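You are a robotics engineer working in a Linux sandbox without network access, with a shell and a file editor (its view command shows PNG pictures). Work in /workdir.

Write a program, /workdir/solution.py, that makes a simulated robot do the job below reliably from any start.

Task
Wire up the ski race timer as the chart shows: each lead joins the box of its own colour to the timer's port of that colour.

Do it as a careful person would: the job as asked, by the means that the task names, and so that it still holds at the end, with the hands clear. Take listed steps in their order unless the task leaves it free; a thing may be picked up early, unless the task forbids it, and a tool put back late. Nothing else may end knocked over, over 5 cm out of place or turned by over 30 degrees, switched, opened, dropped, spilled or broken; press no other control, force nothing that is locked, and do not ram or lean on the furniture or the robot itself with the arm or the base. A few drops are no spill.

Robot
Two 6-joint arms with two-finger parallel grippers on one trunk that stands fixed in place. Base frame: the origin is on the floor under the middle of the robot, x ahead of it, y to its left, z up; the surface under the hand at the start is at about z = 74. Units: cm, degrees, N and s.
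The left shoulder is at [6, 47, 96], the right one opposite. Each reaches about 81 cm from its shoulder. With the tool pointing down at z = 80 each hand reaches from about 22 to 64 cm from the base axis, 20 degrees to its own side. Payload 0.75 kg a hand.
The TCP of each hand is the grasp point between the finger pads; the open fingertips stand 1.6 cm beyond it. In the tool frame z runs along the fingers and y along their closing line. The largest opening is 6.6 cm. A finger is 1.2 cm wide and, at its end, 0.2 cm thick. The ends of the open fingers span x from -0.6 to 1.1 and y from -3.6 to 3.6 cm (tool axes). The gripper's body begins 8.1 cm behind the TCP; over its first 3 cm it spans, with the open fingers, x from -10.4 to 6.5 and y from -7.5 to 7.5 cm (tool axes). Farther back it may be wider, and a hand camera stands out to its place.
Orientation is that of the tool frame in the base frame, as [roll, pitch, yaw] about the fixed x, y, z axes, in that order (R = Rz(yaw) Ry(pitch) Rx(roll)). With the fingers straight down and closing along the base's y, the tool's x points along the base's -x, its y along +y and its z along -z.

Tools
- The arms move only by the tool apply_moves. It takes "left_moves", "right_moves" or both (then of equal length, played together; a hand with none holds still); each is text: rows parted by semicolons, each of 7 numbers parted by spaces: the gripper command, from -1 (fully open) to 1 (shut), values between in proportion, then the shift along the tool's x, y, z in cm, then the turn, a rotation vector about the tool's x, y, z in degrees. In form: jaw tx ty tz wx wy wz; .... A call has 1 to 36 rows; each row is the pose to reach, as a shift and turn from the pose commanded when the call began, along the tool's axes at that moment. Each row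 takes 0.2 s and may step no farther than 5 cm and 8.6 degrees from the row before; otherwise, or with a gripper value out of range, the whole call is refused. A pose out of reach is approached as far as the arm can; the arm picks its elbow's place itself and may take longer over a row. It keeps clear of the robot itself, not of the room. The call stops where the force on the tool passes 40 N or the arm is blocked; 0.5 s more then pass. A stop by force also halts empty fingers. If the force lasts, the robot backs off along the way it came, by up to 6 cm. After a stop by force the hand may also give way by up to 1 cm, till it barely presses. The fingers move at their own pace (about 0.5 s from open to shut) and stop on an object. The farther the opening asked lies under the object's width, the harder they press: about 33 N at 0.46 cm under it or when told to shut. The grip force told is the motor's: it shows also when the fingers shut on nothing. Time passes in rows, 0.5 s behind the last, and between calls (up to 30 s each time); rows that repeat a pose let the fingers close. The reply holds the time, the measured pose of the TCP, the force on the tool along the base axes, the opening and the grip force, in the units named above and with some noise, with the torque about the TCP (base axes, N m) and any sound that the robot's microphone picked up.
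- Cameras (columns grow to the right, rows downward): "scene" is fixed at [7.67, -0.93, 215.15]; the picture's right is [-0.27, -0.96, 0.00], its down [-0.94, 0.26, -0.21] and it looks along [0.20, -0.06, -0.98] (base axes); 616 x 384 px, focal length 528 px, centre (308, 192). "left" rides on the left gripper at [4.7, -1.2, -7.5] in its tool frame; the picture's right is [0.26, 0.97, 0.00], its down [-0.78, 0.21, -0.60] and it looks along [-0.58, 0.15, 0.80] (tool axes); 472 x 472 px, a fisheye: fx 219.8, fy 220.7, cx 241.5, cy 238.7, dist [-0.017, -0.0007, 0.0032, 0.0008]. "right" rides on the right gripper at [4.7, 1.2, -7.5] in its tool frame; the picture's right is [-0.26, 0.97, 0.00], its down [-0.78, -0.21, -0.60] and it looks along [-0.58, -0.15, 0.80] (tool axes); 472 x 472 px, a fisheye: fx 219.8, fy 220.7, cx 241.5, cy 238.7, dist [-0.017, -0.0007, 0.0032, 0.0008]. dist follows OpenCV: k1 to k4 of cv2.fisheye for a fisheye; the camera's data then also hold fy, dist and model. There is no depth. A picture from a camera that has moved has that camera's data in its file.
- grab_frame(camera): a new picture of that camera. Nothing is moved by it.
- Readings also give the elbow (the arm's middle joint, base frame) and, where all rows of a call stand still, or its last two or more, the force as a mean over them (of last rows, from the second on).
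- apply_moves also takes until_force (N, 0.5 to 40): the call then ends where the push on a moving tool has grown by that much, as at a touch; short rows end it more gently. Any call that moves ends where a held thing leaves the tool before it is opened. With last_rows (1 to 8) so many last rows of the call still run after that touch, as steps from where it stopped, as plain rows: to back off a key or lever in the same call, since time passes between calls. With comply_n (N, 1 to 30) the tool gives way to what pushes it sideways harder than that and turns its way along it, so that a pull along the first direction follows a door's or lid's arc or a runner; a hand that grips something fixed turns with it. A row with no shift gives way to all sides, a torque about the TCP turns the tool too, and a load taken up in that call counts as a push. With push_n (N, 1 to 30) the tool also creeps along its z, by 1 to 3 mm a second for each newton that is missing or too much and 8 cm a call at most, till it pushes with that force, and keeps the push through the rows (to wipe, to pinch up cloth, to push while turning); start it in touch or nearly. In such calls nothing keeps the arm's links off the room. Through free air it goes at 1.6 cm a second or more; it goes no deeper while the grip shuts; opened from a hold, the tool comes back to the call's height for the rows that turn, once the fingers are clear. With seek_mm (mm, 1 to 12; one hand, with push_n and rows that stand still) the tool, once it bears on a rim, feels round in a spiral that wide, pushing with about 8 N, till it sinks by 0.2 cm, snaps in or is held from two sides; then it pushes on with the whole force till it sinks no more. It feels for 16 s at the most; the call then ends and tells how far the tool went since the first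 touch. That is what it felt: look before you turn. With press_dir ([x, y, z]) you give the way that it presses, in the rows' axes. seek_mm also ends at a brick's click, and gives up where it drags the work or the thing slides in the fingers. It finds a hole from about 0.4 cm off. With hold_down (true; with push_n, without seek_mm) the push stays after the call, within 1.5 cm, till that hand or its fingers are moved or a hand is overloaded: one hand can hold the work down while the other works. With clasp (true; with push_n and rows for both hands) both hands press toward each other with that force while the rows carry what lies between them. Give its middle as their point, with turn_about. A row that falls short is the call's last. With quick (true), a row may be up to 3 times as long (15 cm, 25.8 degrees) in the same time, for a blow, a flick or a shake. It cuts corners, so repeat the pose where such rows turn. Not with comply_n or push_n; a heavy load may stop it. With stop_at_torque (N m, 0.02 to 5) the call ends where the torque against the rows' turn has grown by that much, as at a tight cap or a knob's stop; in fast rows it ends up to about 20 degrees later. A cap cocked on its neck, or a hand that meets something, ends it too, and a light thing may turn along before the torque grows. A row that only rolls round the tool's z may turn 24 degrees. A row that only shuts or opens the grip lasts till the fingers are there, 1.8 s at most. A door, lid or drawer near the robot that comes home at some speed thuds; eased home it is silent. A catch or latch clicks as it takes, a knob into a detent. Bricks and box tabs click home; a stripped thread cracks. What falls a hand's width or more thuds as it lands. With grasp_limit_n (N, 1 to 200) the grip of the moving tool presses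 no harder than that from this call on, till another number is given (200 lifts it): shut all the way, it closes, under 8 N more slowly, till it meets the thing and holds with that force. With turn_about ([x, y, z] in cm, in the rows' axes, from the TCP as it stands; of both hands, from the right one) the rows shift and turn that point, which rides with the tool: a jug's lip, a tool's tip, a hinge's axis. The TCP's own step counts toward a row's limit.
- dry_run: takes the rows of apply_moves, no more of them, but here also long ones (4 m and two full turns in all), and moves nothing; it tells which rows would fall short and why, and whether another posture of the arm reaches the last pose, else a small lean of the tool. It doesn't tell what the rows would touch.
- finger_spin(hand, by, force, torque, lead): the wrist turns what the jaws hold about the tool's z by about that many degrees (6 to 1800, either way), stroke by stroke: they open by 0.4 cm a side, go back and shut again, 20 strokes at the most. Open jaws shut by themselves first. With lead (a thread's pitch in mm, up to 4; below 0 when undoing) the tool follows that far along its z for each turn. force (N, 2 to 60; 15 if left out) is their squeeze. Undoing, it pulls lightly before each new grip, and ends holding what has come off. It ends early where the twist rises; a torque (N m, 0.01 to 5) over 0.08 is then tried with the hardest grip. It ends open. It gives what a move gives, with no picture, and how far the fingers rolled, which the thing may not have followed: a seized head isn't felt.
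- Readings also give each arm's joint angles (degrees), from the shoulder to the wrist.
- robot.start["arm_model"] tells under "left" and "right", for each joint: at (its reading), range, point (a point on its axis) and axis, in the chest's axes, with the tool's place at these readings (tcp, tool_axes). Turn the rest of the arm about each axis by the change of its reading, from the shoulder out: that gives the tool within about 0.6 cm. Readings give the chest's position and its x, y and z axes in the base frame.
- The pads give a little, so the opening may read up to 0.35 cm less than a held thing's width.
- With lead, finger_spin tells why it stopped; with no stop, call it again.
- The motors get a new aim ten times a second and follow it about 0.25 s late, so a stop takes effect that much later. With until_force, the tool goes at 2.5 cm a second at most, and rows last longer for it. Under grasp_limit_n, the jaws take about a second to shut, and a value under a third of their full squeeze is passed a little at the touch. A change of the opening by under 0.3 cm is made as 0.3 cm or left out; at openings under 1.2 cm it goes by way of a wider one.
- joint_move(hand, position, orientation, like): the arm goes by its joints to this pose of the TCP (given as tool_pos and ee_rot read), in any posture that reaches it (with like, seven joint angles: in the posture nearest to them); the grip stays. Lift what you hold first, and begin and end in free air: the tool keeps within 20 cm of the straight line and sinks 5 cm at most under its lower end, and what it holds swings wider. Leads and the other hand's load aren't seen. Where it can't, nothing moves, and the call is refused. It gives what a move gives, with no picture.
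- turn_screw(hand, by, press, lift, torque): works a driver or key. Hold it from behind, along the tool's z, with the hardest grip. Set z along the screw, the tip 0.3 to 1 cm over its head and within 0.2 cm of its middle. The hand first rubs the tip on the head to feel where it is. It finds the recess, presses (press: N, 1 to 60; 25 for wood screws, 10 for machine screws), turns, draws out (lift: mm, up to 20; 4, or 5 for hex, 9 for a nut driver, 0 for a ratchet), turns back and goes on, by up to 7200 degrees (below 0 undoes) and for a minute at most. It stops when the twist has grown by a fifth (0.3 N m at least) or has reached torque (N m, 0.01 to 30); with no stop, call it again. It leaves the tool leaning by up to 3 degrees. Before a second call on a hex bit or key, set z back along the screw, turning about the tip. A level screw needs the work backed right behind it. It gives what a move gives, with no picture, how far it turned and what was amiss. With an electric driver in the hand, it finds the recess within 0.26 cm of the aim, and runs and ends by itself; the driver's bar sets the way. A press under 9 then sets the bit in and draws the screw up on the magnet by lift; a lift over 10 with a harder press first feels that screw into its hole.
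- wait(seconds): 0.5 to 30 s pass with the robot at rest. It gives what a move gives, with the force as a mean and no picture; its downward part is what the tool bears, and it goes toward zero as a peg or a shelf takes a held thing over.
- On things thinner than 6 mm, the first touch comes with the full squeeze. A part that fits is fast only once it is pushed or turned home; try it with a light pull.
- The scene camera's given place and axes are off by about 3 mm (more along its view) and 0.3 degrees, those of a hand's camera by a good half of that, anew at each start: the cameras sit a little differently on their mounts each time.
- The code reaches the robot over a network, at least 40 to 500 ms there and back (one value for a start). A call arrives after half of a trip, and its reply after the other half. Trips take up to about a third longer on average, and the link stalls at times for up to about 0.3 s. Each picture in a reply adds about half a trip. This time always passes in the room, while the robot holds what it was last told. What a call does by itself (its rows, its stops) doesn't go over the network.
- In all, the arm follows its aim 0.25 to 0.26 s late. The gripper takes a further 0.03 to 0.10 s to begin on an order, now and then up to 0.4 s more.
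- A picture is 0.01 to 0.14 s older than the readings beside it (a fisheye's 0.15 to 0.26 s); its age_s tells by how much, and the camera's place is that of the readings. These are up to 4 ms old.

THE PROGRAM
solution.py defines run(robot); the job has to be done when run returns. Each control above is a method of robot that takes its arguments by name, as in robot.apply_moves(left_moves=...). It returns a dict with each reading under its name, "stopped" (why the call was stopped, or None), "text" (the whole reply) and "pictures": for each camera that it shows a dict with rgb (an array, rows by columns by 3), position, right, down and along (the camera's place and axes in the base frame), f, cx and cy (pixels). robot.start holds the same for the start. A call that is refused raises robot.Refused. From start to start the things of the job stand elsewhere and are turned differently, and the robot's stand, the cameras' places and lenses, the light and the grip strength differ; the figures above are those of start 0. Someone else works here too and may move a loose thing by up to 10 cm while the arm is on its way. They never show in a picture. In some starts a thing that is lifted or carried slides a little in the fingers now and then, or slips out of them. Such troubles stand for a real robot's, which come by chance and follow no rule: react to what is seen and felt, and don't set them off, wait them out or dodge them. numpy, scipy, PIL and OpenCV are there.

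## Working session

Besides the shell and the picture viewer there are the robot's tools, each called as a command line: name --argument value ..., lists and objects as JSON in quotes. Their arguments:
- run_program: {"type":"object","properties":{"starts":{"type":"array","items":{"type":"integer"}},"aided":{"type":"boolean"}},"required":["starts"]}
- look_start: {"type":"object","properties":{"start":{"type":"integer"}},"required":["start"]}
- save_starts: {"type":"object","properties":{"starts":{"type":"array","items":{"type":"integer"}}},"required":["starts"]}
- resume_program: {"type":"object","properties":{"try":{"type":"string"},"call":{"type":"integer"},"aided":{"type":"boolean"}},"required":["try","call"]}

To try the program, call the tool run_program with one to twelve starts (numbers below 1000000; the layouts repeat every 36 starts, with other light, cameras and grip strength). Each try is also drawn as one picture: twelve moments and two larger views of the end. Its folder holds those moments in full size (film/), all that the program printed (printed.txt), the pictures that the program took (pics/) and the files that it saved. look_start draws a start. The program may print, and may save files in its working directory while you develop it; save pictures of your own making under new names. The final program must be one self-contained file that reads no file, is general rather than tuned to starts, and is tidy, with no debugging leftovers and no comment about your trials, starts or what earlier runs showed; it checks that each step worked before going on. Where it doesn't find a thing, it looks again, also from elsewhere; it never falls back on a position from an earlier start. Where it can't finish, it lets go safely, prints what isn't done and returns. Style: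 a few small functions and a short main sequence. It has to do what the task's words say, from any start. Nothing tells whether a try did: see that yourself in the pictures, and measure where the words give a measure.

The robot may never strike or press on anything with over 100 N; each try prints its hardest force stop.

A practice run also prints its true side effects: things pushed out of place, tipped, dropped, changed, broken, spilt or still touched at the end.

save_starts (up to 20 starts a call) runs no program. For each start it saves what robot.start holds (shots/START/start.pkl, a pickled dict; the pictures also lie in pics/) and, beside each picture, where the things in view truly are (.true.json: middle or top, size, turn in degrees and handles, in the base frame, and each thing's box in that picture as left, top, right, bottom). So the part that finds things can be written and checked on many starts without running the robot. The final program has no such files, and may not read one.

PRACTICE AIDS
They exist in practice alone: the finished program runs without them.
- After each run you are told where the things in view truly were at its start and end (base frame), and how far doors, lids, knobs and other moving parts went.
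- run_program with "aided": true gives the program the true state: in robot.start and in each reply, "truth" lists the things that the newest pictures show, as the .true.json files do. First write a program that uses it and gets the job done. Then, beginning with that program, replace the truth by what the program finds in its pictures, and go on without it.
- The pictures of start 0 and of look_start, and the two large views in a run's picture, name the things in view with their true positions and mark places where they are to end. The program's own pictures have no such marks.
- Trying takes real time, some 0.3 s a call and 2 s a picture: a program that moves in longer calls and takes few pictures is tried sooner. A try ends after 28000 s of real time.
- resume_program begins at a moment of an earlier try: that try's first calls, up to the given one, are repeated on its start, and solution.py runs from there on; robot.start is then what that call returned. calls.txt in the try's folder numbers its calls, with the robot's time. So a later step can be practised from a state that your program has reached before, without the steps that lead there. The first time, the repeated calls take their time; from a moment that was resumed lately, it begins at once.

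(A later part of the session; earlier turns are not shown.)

run_program --starts '[90,91,92,93,94,95,96,97,98,99,100,101]'

```text
start 90: the program ran to its end; ended at 1491 s after 685 calls; force stops 12, the hardest at 40 N; side effects: none; picture: runs/053_start90/film.png
truly, at the start (base frame, cm): green lead middle [44.7, -33.9, 74.3]; green jack plug middle [40.5, -18.3, 74.7], turned 21.0 degrees; green jack plug middle [45.1, -16.6, 74.7], turned 21.0 degrees; red lead middle [43.4, 18.5, 74.3]; red jack plug middle [37.4, 3.4, 74.7], turned 154.0 degrees; red jack plug middle [41.7, 1.3, 74.7], turned -26.0 degrees; yellow lead middle [24.5, -26.8, 74.3]; yellow jack plug middle [25.6, -9.8, 74.7], turned 168.0 degrees; yellow jack plug middle [30.3, -10.8, 74.7], turned 168.0 degrees; blue lead middle [27.7, 23.8, 74.3]; blue jack plug middle [26.0, 6.8, 74.7], turned 2.0 degrees; blue jack plug middle [30.8, 7.0, 74.7], turned 2.0 degrees; wiring chart middle [74.3, 1.3, 87.3], turned -83.0 degrees
truly, at the end (base frame, cm): green lead middle [42.6, 27.3, 76.4]; green jack plug middle [48.5, 7.8, 78.5], turned 89.0 degrees; green jack plug middle [48.5, 36.0, 78.5], turned 90.0 degrees; red lead middle [34.9, -5.0, 75.4]; red jack plug middle [48.5, -21.0, 78.5], turned 91.0 degrees; red jack plug middle [48.5, 2.6, 78.5], turned -91.0 degrees; yellow lead middle [38.0, 2.8, 75.8]; yellow jack plug middle [48.5, -2.6, 78.5], turned -89.0 degrees; yellow jack plug middle [48.5, 21.5, 78.5], turned 90.0 degrees; blue lead middle [42.8, -27.6, 75.9]; blue jack plug middle [48.5, -7.8, 78.5], turned 91.0 degrees; blue jack plug middle [48.5, -37.0, 78.5], turned 90.0 degrees
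Not yet in the yellow box: the right hand holds no plug.
Not yet in the red port: the left hand holds no plug.
Not yet in the red port: the plug lies badly in the hand.
All four leads are plugged in.

start 91: the program ran to its end; ended at 1236 s after 646 calls; force stops 6, the hardest at 40 N; side effects: none; picture: runs/053_start91/film.png
truly, at the start (base frame, cm): green lead middle [37.4, -40.2, 74.3]; green jack plug middle [42.8, -24.1, 74.7], turned -26.0 degrees; green jack plug middle [47.1, -26.2, 74.7], turned -26.0 degrees; red lead middle [49.2, 5.6, 74.3]; red jack plug middle [42.8, -9.2, 74.7], turned 152.0 degrees; red jack plug middle [47.1, -11.5, 74.7], turned -28.0 degrees; yellow lead middle [28.7, -27.4, 74.2]; yellow jack plug middle [30.1, -10.4, 74.7], turned -14.0 degrees; yellow jack plug middle [34.8, -11.5, 74.7], turned -14.0 degrees; blue lead middle [37.3, 23.2, 74.3]; blue jack plug middle [34.3, 6.5, 74.7], turned -2.0 degrees; blue jack plug middle [39.1, 6.3, 74.7], turned -2.0 degrees
truly, at the end (base frame, cm): green lead middle [41.8, 10.9, 75.6]; green jack plug middle [53.5, -2.2, 78.5], turned -90.0 degrees; green jack plug middle [53.5, 26.0, 78.5], turned -89.0 degrees; red lead middle [43.2, -17.3, 76.2]; red jack plug middle [53.5, -31.0, 78.5], turned -90.0 degrees; red jack plug middle [53.5, -7.4, 78.5], turned -90.0 degrees; yellow lead middle [42.4, -1.2, 76.1]; yellow jack plug middle [53.5, -12.6, 78.5], turned -89.0 degrees; yellow jack plug middle [53.5, 11.5, 78.5], turned -90.0 degrees; blue lead middle [41.1, -30.5, 76.8]; blue jack plug middle [53.5, -17.8, 78.5], turned 91.0 degrees; blue jack plug middle [53.5, -47.0, 78.5], turned 91.0 degrees
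Not yet in the yellow port: the plug is held back or has slipped.
Not yet in the green port: the right arm did not get to its goal.
All four leads are plugged in.

start 92: the program ran to its end; ended at 1829 s after 992 calls; force stops 24, the hardest at 41 N; side effects: none; picture: runs/053_start92/film.png
truly, at the start (base frame, cm): green lead middle [41.5, -33.1, 74.3]; green jack plug middle [42.8, -16.1, 74.7], turned -13.0 degrees; green jack plug middle [47.6, -17.2, 74.7], turned -13.0 degrees; red lead middle [50.0, 27.2, 74.3]; red jack plug middle [45.9, 10.7, 74.7], turned 174.0 degrees; red jack plug middle [50.7, 10.2, 74.7], turned -6.0 degrees; yellow lead middle [27.0, -36.1, 73.4]; yellow jack plug middle [28.8, -19.2, 74.7], turned -18.0 degrees; yellow jack plug middle [33.5, -20.7, 74.7], turned -18.0 degrees; blue lead middle [41.3, 14.8, 74.3]; blue jack plug middle [43.3, 1.4, 74.7], turned -23.0 degrees; blue jack plug middle [47.7, -0.5, 74.7], turned -23.0 degrees
truly, at the end (base frame, cm): green lead middle [39.2, 16.6, 76.6]; green jack plug middle [53.5, 2.8, 78.5], turned 89.0 degrees; green jack plug middle [53.5, 31.0, 78.5], turned 90.0 degrees; red lead middle [40.4, -13.5, 75.7]; red jack plug middle [53.5, -2.4, 78.5], turned 91.0 degrees; red jack plug middle [53.5, -26.0, 78.5], turned -91.0 degrees; yellow lead middle [39.5, -0.2, 75.8]; yellow jack plug middle [53.5, -7.6, 78.5], turned -90.0 degrees; yellow jack plug middle [53.5, 16.5, 78.5], turned -90.0 degrees; blue lead middle [41.1, -26.0, 76.0]; blue jack plug middle [53.5, -12.8, 78.5], turned 91.0 degrees; blue jack plug middle [53.5, -42.0, 78.5], turned 90.0 degrees
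Not yet in the yellow box: the plug is held back or has slipped.
Not yet in the red box: a cord is caught with the plug.
All four leads are plugged in.

start 93: the program ran to its end; ended at 1490 s after 779 calls; force stops 13, the hardest at 40 N; side effects: none; picture: runs/053_start93/film.png
truly, at the start (base frame, cm): green lead middle [41.1, -24.7, 74.4]; green jack plug middle [43.6, -8.0, 74.7], turned -17.0 degrees; green jack plug middle [48.3, -9.1, 74.7], turned -17.0 degrees; red lead middle [37.4, 25.3, 74.5]; red jack plug middle [40.1, 8.6, 74.7], turned -168.0 degrees; red jack plug middle [44.7, 10.0, 74.7], turned -166.0 degrees; yellow lead middle [33.4, -32.5, 74.3]; yellow jack plug middle [34.0, -14.9, 74.7], turned 171.0 degrees; yellow jack plug middle [38.4, -16.8, 74.7], turned 170.0 degrees; blue lead middle [35.1, 29.2, 74.3]; blue jack plug middle [30.9, 12.7, 74.7], turned 174.0 degrees; blue jack plug middle [35.7, 12.3, 74.7], turned 1.0 degrees
truly, at the end (base frame, cm): green lead middle [46.4, 15.9, 76.8]; green jack plug middle [53.5, 2.8, 78.5], turned 87.0 degrees; green jack plug middle [53.5, 31.0, 78.5], turned -90.0 degrees; red lead middle [39.4, -14.4, 76.5]; red jack plug middle [53.5, -2.4, 78.5], turned 90.0 degrees; red jack plug middle [53.5, -26.0, 78.5], turned 90.0 degrees; yellow lead middle [42.7, 1.0, 76.1]; yellow jack plug middle [53.5, -7.6, 78.5], turned 89.0 degrees; yellow jack plug middle [53.5, 16.5, 78.5], turned -90.0 degrees; blue lead middle [43.2, -21.5, 76.1]; blue jack plug middle [53.5, -12.8, 78.5], turned -90.0 degrees; blue jack plug middle [53.5, -42.0, 78.5], turned 90.0 degrees
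Not yet in the green box: something is in the way in the green box.
Not yet in the red box: the left hand holds no plug.
All four leads are plugged in.

start 94: the program ran to its end; ended at 1112 s after 577 calls; force stops 7, the hardest at 40 N; side effects: none; picture: runs/053_start94/film.png
truly, at the start (base frame, cm): green lead middle [42.5, -19.2, 74.3]; green jack plug middle [39.4, -3.2, 74.7], turned 14.0 degrees; green jack plug middle [44.1, -2.0, 74.7], turned 14.0 degrees; red lead middle [44.9, 27.5, 74.3]; red jack plug middle [38.1, 13.4, 74.7], turned 144.0 degrees; red jack plug middle [42.1, 10.5, 74.7], turned -36.0 degrees; yellow lead middle [32.3, -36.8, 74.3]; yellow jack plug middle [28.8, -20.1, 74.7], turned -176.0 degrees; yellow jack plug middle [33.6, -19.8, 74.7], turned -176.0 degrees; blue lead middle [31.4, 15.5, 74.3]; blue jack plug middle [28.6, -1.3, 74.7], turned -2.0 degrees; blue jack plug middle [33.4, -1.4, 74.7], turned -2.0 degrees
truly, at the end (base frame, cm): green lead middle [35.6, 21.4, 75.5]; green jack plug middle [48.5, 7.8, 78.5], turned 86.0 degrees; green jack plug middle [48.5, 36.0, 78.5], turned 90.0 degrees; red lead middle [36.0, -4.0, 76.0]; red jack plug middle [48.5, -21.0, 78.5], turned -90.0 degrees; red jack plug middle [48.5, 2.6, 78.5], turned -90.0 degrees; yellow lead middle [38.1, 8.7, 76.3]; yellow jack plug middle [48.5, -2.6, 78.5], turned -83.0 degrees; yellow jack plug middle [48.5, 21.5, 78.5], turned 89.0 degrees; blue lead middle [34.4, -21.1, 76.1]; blue jack plug middle [48.5, -7.8, 78.5], turned 90.0 degrees; blue jack plug middle [48.5, -37.0, 78.5], turned -93.0 degrees
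Not yet in the green port: the plug is held back or has slipped.
Not yet in the red box: the plug is held back or has slipped.
All four leads are plugged in.

start 95: the program ran to its end; ended at 1433 s after 679 calls; force stops 7, the hardest at 40 N; side effects: none; picture: runs/053_start95/film.png
truly, at the start (base frame, cm): green lead middle [38.6, -25.5, 74.3]; green jack plug middle [35.5, -8.8, 74.7], turned 2.0 degrees; green jack plug middle [40.3, -8.6, 74.7], turned 2.0 degrees; red lead middle [39.4, 32.4, 74.3]; red jack plug middle [38.9, 15.4, 74.7], turned 5.0 degrees; red jack plug middle [43.5, 15.8, 74.7], turned 6.0 degrees; yellow lead middle [32.3, -16.6, 74.3]; yellow jack plug middle [30.5, -1.8, 74.7], turned -154.0 degrees; yellow jack plug middle [34.8, 0.3, 74.7], turned -154.0 degrees; blue lead middle [32.7, 30.6, 74.3]; blue jack plug middle [26.4, 14.8, 74.7], turned -14.0 degrees; blue jack plug middle [31.1, 13.6, 74.7], turned -14.0 degrees; wiring chart middle [72.3, 12.2, 87.3], turned -80.0 degrees
truly, at the end (base frame, cm): green lead middle [41.3, 14.0, 77.6]; green jack plug middle [48.5, 7.8, 78.5], turned 89.0 degrees; green jack plug middle [48.5, 36.0, 78.5], turned -89.0 degrees; red lead middle [38.0, -12.2, 76.0]; red jack plug middle [48.5, 2.6, 78.5], turned 91.0 degrees; red jack plug middle [48.5, -21.0, 78.5], turned 90.0 degrees; yellow lead middle [34.5, 10.2, 76.2]; yellow jack plug middle [48.5, -2.6, 78.5], turned 92.0 degrees; yellow jack plug middle [48.5, 21.5, 78.5], turned 89.0 degrees; blue lead middle [39.9, -16.5, 76.2]; blue jack plug middle [48.5, -7.8, 78.5], turned 90.0 degrees; blue jack plug middle [48.5, -37.0, 78.5], turned 90.0 degrees
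Not yet in the green box: the right hand holds no plug.
Not yet in the yellow port: the right hand holds no plug.
All four leads are plugged in.

start 96: the program ran to its end; ended at 1320 s after 726 calls; force stops 7, the hardest at 48 N; side effects: none; picture: runs/053_start96/film.png
truly, at the start (base frame, cm): green lead middle [48.9, -42.8, 74.3]; green jack plug middle [44.4, -27.2, 74.7], turned 21.0 degrees; green jack plug middle [49.0, -25.4, 74.7], turned 21.0 degrees; red lead middle [44.6, 15.7, 74.4]; red jack plug middle [44.4, -1.2, 74.7], turned -169.0 degrees; red jack plug middle [49.2, -0.7, 74.8], turned 4.0 degrees; yellow lead middle [36.8, -33.2, 74.3]; yellow jack plug middle [38.2, -16.2, 74.7], turned 167.0 degrees; yellow jack plug middle [42.8, -17.2, 74.7], turned 167.0 degrees; blue lead middle [44.6, 9.7, 74.3]; blue jack plug middle [32.3, -2.3, 74.7], turned 141.0 degrees; blue jack plug middle [36.2, -5.1, 74.7], turned 144.0 degrees
truly, at the end (base frame, cm): green lead middle [41.3, 11.3, 76.2]; green jack plug middle [53.5, -2.2, 78.5], turned 89.0 degrees; green jack plug middle [53.5, 26.0, 78.5], turned -90.0 degrees; red lead middle [38.8, -17.1, 76.6]; red jack plug middle [53.5, -31.0, 78.5], turned -90.0 degrees; red jack plug middle [53.4, -7.4, 78.5], turned -91.0 degrees; yellow lead middle [39.4, -0.8, 75.6]; yellow jack plug middle [53.5, -12.6, 78.5], turned 88.0 degrees; yellow jack plug middle [53.5, 11.5, 78.5], turned -88.0 degrees; blue lead middle [44.5, -25.8, 76.0]; blue jack plug middle [53.5, -17.8, 78.5], turned -90.0 degrees; blue jack plug middle [53.5, -47.0, 78.5], turned 90.0 degrees
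Not yet in the red box: the plug is held back or has slipped.
Not yet in the red box: a cord is caught with the plug.
All four leads are plugged in.

start 97: the program ran to its end; ended at 1423 s after 716 calls; force stops 6, the hardest at 52 N; side effects: none; picture: runs/053_start97/film.png
truly, at the start (base frame, cm): green lead middle [42.7, -21.8, 74.3]; green jack plug middle [46.4, -5.2, 74.7], turned -21.0 degrees; green jack plug middle [51.0, -6.9, 74.7], turned -21.0 degrees; red lead middle [41.6, 35.9, 74.3]; red jack plug middle [42.3, 18.9, 74.7], turned -169.0 degrees; red jack plug middle [47.1, 19.8, 74.7], turned 11.0 degrees; yellow lead middle [27.6, -19.5, 73.7]; yellow jack plug middle [31.6, -3.0, 74.7], turned -24.0 degrees; yellow jack plug middle [36.0, -4.9, 74.7], turned -24.0 degrees; blue lead middle [27.0, 22.2, 73.0]; blue jack plug middle [33.1, 6.5, 74.7], turned -147.0 degrees; blue jack plug middle [37.2, 9.1, 74.7], turned -147.0 degrees
truly, at the end (base frame, cm): green lead middle [41.4, 29.6, 77.0]; green jack plug middle [53.5, 17.8, 78.5], turned -89.0 degrees; green jack plug middle [53.5, 46.0, 78.5], turned -89.0 degrees; red lead middle [43.0, 8.3, 76.3]; red jack plug middle [53.5, -11.0, 78.5], turned -90.0 degrees; red jack plug middle [53.5, 12.6, 78.5], turned -90.0 degrees; yellow lead middle [44.0, 16.4, 76.6]; yellow jack plug middle [53.5, 7.4, 78.5], turned 89.0 degrees; yellow jack plug middle [53.5, 31.5, 78.5], turned -88.0 degrees; blue lead middle [43.6, -8.1, 75.8]; blue jack plug middle [53.5, 2.2, 78.5], turned 92.0 degrees; blue jack plug middle [53.5, -27.0, 78.5], turned 91.0 degrees
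Not yet in the yellow box: the plug is held back or has slipped.
All four leads are plugged in.

start 98: the program ran to its end; ended at 1441 s after 691 calls; force stops 9, the hardest at 40 N; side effects: none; picture: runs/053_start98/film.png
truly, at the start (base frame, cm): green lead middle [46.6, -24.9, 74.3]; green jack plug middle [42.9, -8.3, 74.7], turned 4.0 degrees; green jack plug middle [47.8, -7.9, 74.7], turned 4.0 degrees; red lead middle [34.7, 20.9, 74.4]; red jack plug middle [41.2, 6.0, 74.7], turned -143.0 degrees; red jack plug middle [45.9, 7.4, 74.7], turned -149.0 degrees; yellow lead middle [41.6, -38.9, 74.3]; yellow jack plug middle [38.4, -22.1, 74.7], turned -177.0 degrees; yellow jack plug middle [43.1, -21.9, 74.7], turned -179.0 degrees; blue lead middle [34.1, 27.4, 74.3]; blue jack plug middle [28.8, 11.3, 74.7], turned -1.0 degrees; blue jack plug middle [33.8, 10.6, 74.8], turned -167.0 degrees
truly, at the end (base frame, cm): green lead middle [44.3, 9.1, 78.4]; green jack plug middle [53.5, 31.0, 78.5], turned -90.0 degrees; green jack plug middle [53.5, 2.8, 78.5], turned 90.0 degrees; red lead middle [42.1, -10.3, 77.6]; red jack plug middle [53.5, -2.4, 78.5], turned 90.0 degrees; red jack plug middle [53.5, -26.0, 78.5], turned -91.0 degrees; yellow lead middle [44.9, 0.6, 77.7]; yellow jack plug middle [53.5, -7.6, 78.5], turned -89.0 degrees; yellow jack plug middle [53.5, 16.5, 78.5], turned -90.0 degrees; blue lead middle [44.2, -19.8, 77.0]; blue jack plug middle [53.5, -12.8, 78.5], turned -90.0 degrees; blue jack plug middle [53.5, -42.0, 78.5], turned 90.0 degrees
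Not yet in the green box: the plug is held back or has slipped.
All four leads are plugged in.

start 99: the program ran to its end; ended at 1367 s after 700 calls; force stops 2, the hardest at 40 N; side effects: none; picture: runs/053_start99/film.png
truly, at the start (base frame, cm): green lead middle [32.8, -27.7, 74.3]; green jack plug middle [31.5, -10.6, 74.7], turned -3.0 degrees; green jack plug middle [36.5, -11.1, 74.7], turned -180.0 degrees; red lead middle [38.6, 33.5, 74.3]; red jack plug middle [35.7, 16.7, 74.7], turned 178.0 degrees; red jack plug middle [40.6, 16.6, 74.7], turned -1.0 degrees; yellow lead middle [37.6, -16.5, 74.3]; yellow jack plug middle [33.9, -0.4, 74.7], turned 177.0 degrees; yellow jack plug middle [38.5, 0.8, 74.7], turned -175.0 degrees; blue lead middle [26.0, 26.3, 74.3]; blue jack plug middle [24.4, 9.3, 74.7], turned 3.0 degrees; blue jack plug middle [29.2, 9.6, 74.7], turned 3.0 degrees; wiring chart middle [70.1, 6.0, 87.3], turned -79.0 degrees
truly, at the end (base frame, cm): green lead middle [35.5, 20.8, 78.0]; green jack plug middle [43.5, 41.0, 78.5], turned -89.0 degrees; green jack plug middle [43.5, 12.8, 78.5], turned 88.0 degrees; red lead middle [33.7, 0.0, 76.6]; red jack plug middle [43.5, 7.6, 78.5], turned -91.0 degrees; red jack plug middle [43.5, -16.0, 78.5], turned -90.0 degrees; yellow lead middle [30.6, 11.8, 76.0]; yellow jack plug middle [43.5, 26.5, 78.5], turned -90.0 degrees; yellow jack plug middle [43.5, 2.4, 78.5], turned -89.0 degrees; blue lead middle [31.0, -17.5, 75.4]; blue jack plug middle [43.5, -2.8, 78.5], turned 91.0 degrees; blue jack plug middle [43.5, -32.0, 78.5], turned 91.0 degrees
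Not yet in the yellow box: the plug lies badly in the hand.
All four leads are plugged in.

start 100: the program ran to its end; ended at 1481 s after 683 calls; force stops 10, the hardest at 46 N; side effects: none; picture: runs/053_start100/film.png
truly, at the start (base frame, cm): green lead middle [36.5, -24.7, 74.3]; green jack plug middle [38.7, -7.8, 74.7], turned -16.0 degrees; green jack plug middle [43.3, -9.1, 74.7], turned -16.0 degrees; red lead middle [40.1, 27.7, 74.4]; red jack plug middle [38.8, 9.6, 74.7], turned 0.0 degrees; red jack plug middle [42.9, 12.4, 74.7], turned -8.0 degrees; yellow lead middle [26.6, -17.7, 74.3]; yellow jack plug middle [25.5, -0.6, 74.7], turned 175.0 degrees; yellow jack plug middle [30.3, -1.0, 74.7], turned 175.0 degrees; blue lead middle [33.6, 29.6, 74.3]; blue jack plug middle [27.2, 13.8, 74.7], turned -16.0 degrees; blue jack plug middle [31.8, 12.7, 74.7], turned -10.0 degrees; wiring chart middle [78.6, -5.3, 87.3], turned -97.0 degrees
truly, at the end (base frame, cm): green lead middle [36.6, 19.2, 78.2]; green jack plug middle [48.5, 36.0, 78.5], turned 87.0 degrees; green jack plug middle [48.5, 7.8, 78.5], turned 90.0 degrees; red lead middle [37.0, -6.8, 76.0]; red jack plug middle [48.5, 2.6, 78.5], turned 91.0 degrees; red jack plug middle [48.5, -21.0, 78.5], turned 91.0 degrees; yellow lead middle [35.6, 6.3, 76.0]; yellow jack plug middle [48.5, -2.6, 78.5], turned 89.0 degrees; yellow jack plug middle [48.5, 21.5, 78.5], turned 89.0 degrees; blue lead middle [36.1, -22.5, 75.9]; blue jack plug middle [48.5, -7.8, 78.5], turned 91.0 degrees; blue jack plug middle [48.5, -37.0, 78.5], turned 90.0 degrees
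Not yet in the red box: the plug is held back or has slipped.
Not yet in the red box: the plug is held back or has slipped.
All four leads are plugged in.

start 101: the program ran to its end; ended at 1331 s after 594 calls; force stops 20, the hardest at 42 N; side effects: none; picture: runs/053_start101/film.png
truly, at the start (base frame, cm): green lead middle [33.3, -28.1, 74.3]; green jack plug middle [30.9, -11.3, 74.7], turned 0.0 degrees; green jack plug middle [35.7, -11.3, 74.7], turned 0.0 degrees; red lead middle [41.4, 37.1, 74.6]; red jack plug middle [35.5, 23.2, 74.7], turned -38.0 degrees; red jack plug middle [39.2, 20.2, 74.7], turned -39.0 degrees; yellow lead middle [26.4, -11.9, 74.3]; yellow jack plug middle [31.0, 4.5, 74.7], turned 156.0 degrees; yellow jack plug middle [35.4, 2.5, 74.7], turned 156.0 degrees; blue lead middle [34.3, 37.7, 74.3]; blue jack plug middle [22.9, 25.1, 74.7], turned -34.0 degrees; blue jack plug middle [26.9, 22.4, 74.7], turned -34.0 degrees
truly, at the end (base frame, cm): green lead middle [30.5, 27.1, 75.9]; green jack plug middle [43.5, 12.8, 78.5], turned 89.0 degrees; green jack plug middle [43.5, 41.0, 78.5], turned 90.0 degrees; red lead middle [36.5, -9.0, 78.2]; red jack plug middle [43.5, 7.6, 78.5], turned 90.0 degrees; red jack plug middle [43.5, -16.0, 78.5], turned 89.0 degrees; yellow lead middle [29.9, 14.0, 75.4]; yellow jack plug middle [43.5, 2.4, 78.5], turned 87.0 degrees; yellow jack plug middle [43.5, 26.5, 78.5], turned -89.0 degrees; blue lead middle [31.6, -17.0, 75.5]; blue jack plug middle [43.5, -2.8, 78.5], turned 100.0 degrees; blue jack plug middle [43.5, -32.0, 78.5], turned -91.0 degrees
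Not yet in the red box: something is in the way in the red box.
All four leads are plugged in.
```

```bash
cd /workdir; md5sum solution.py old/final4.py; ls runs/053_start94; for r in 034 040 048 053; do echo "== $r"; cat runs/${r}_*/printed.txt | grep 'Not yet' | sed 's/.*: //; s/left\|right/X/; s/green\|red\|yellow\|blue/C/' | sort | uniq -c; done; echo "== 035"; cat runs/035_*/dbg.txt | grep TROUBLE | sed 's/ [0-9]*$//; s/left\|right/X/; s/green\|red\|yellow\|blue/C/' | sort | uniq -c
```

```text
0d83d0f64d49e671f8d89791d73d1a5c  solution.py
0d83d0f64d49e671f8d89791d73d1a5c  old/final4.py
calls.txt
film
film.png
pics
printed.txt
solution.py
== 034
      5 a cord is caught with the plug.
      1 the C cord is not where it was seen.
      5 the C plug is not where it was seen.
     12 the X arm did not get to its goal.
      6 the X hand holds no plug.
      1 the plug is held down.
     14 the plug lies badly in the hand.
== 040
      4 a cord is caught with the plug.
      2 something is in the way in the C box.
      2 the C plug cannot be grasped as it lies.
      2 the C plug is not where it was seen.
     13 the X arm did not get to its goal.
      4 the X hand holds no plug.
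      7 the plug is held back or has slipped.
      9 the plug lies badly in the hand.
      1 there is no plug in the C port.
== 048
      1 a cord is caught with the plug.
      1 the X arm did not get to its goal.
      1 the X hand holds no plug.
      2 the plug is held back or has slipped.
      1 there is no plug in the C port.
== 053
      2 a cord is caught with the plug.
      2 something is in the way in the C box.
      1 the X arm did not get to its goal.
      5 the X hand holds no plug.
      9 the plug is held back or has slipped.
      2 the plug lies badly in the hand.
== 035
      3   TROUBLE a cord is caught with the plug
      3   TROUBLE the C cord is not where it was seen
      4   TROUBLE the C plug cannot be grasped as it lies
      5   TROUBLE the C plug is not where it was seen
      3   TROUBLE the X arm cannot reach a pose
     12   TROUBLE the X arm did not get to its goal
      2   TROUBLE the X hand holds no plug
     14   TROUBLE the plug is held back or has slipped
      3   TROUBLE the plug lies badly in the hand
```

View /workdir/runs/053_start100/film.png

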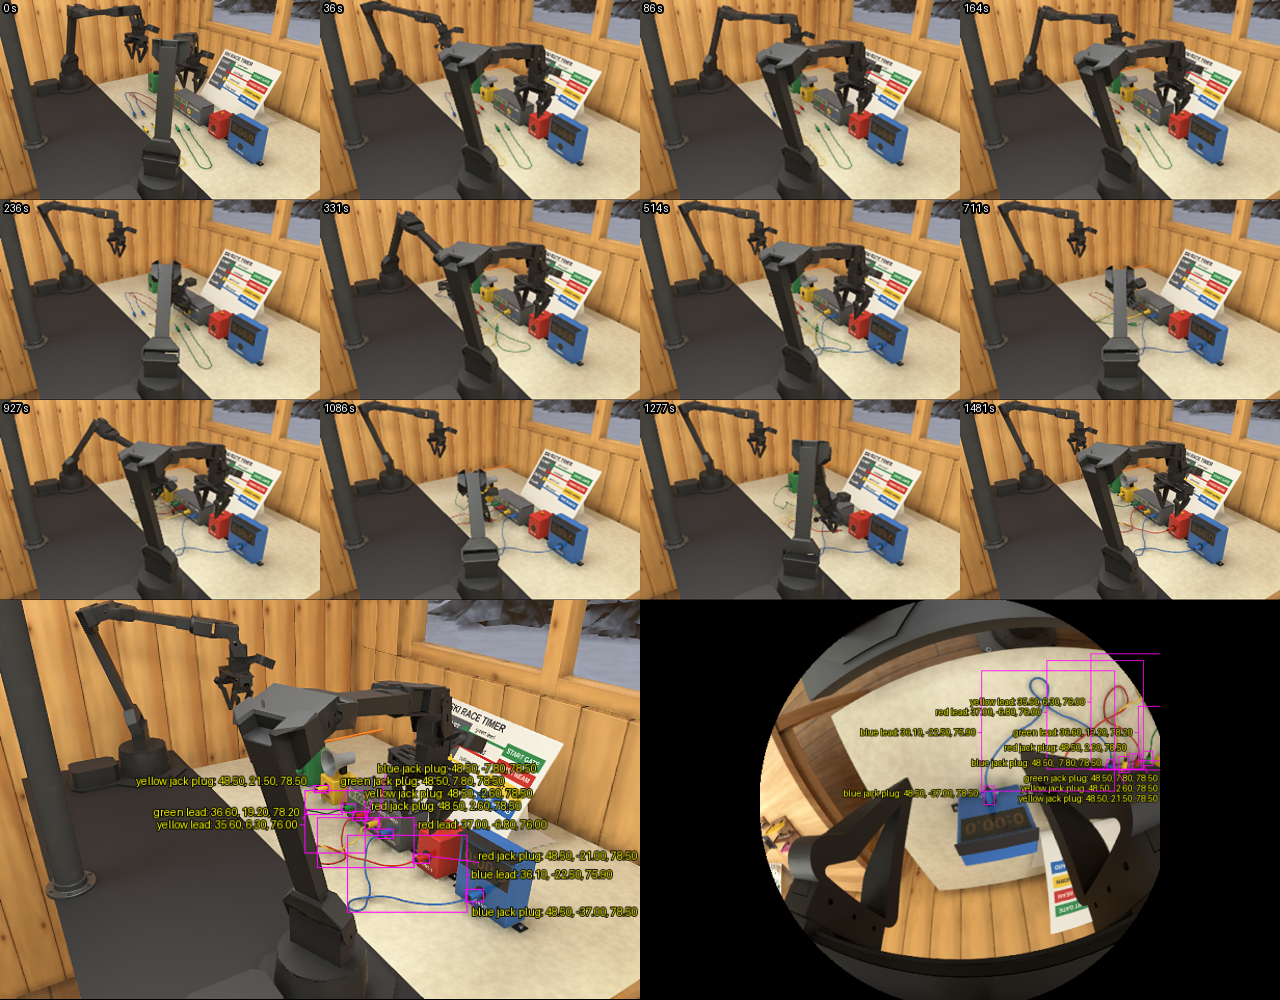

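```bash
cd /workdir && cmp solution.py runs/053_start101/solution.py && echo "same as tested"; grep -n -i -E 'dbg|truth|open\(|pickle|imwrite|\.save|start [0-9]|trial|practice' solution.py; awk 'length>120' solution.py | wc -l; grep -n 'print(' solution.py | cut -c1-140; tail -18 solution.py
```

```text
same as tested
0
1149:            print(f"Not yet in the {key[0]} {key[1]}: {trouble}.")
1177:            print(f"Looking again, as {trouble}.")
1185:        print("No lead is plugged in: the sockets were not found.")
1195:    print("Not plugged in fully: " + ", ".join(undone) + "." if undone else "All four leads are plugged in.")
    return None


def run(robot):
    arms = [Arm(robot, "left"), Arm(robot, "right")]
    bench = explore(arms)
    if bench is None:
        print("No lead is plugged in: the sockets were not found.")
        return
    for _ in range(6):
        for key in ORDER:
            connect(arms, bench, key)
        for key in ORDER:
            inspect(arms, bench, key)
        undone = [" ".join(key) for key in ORDER if not bench.filled.get(key)]
        if not undone:
            break
    print("Not plugged in fully: " + ", ".join(undone) + "." if undone else "All four leads are plugged in.")
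```

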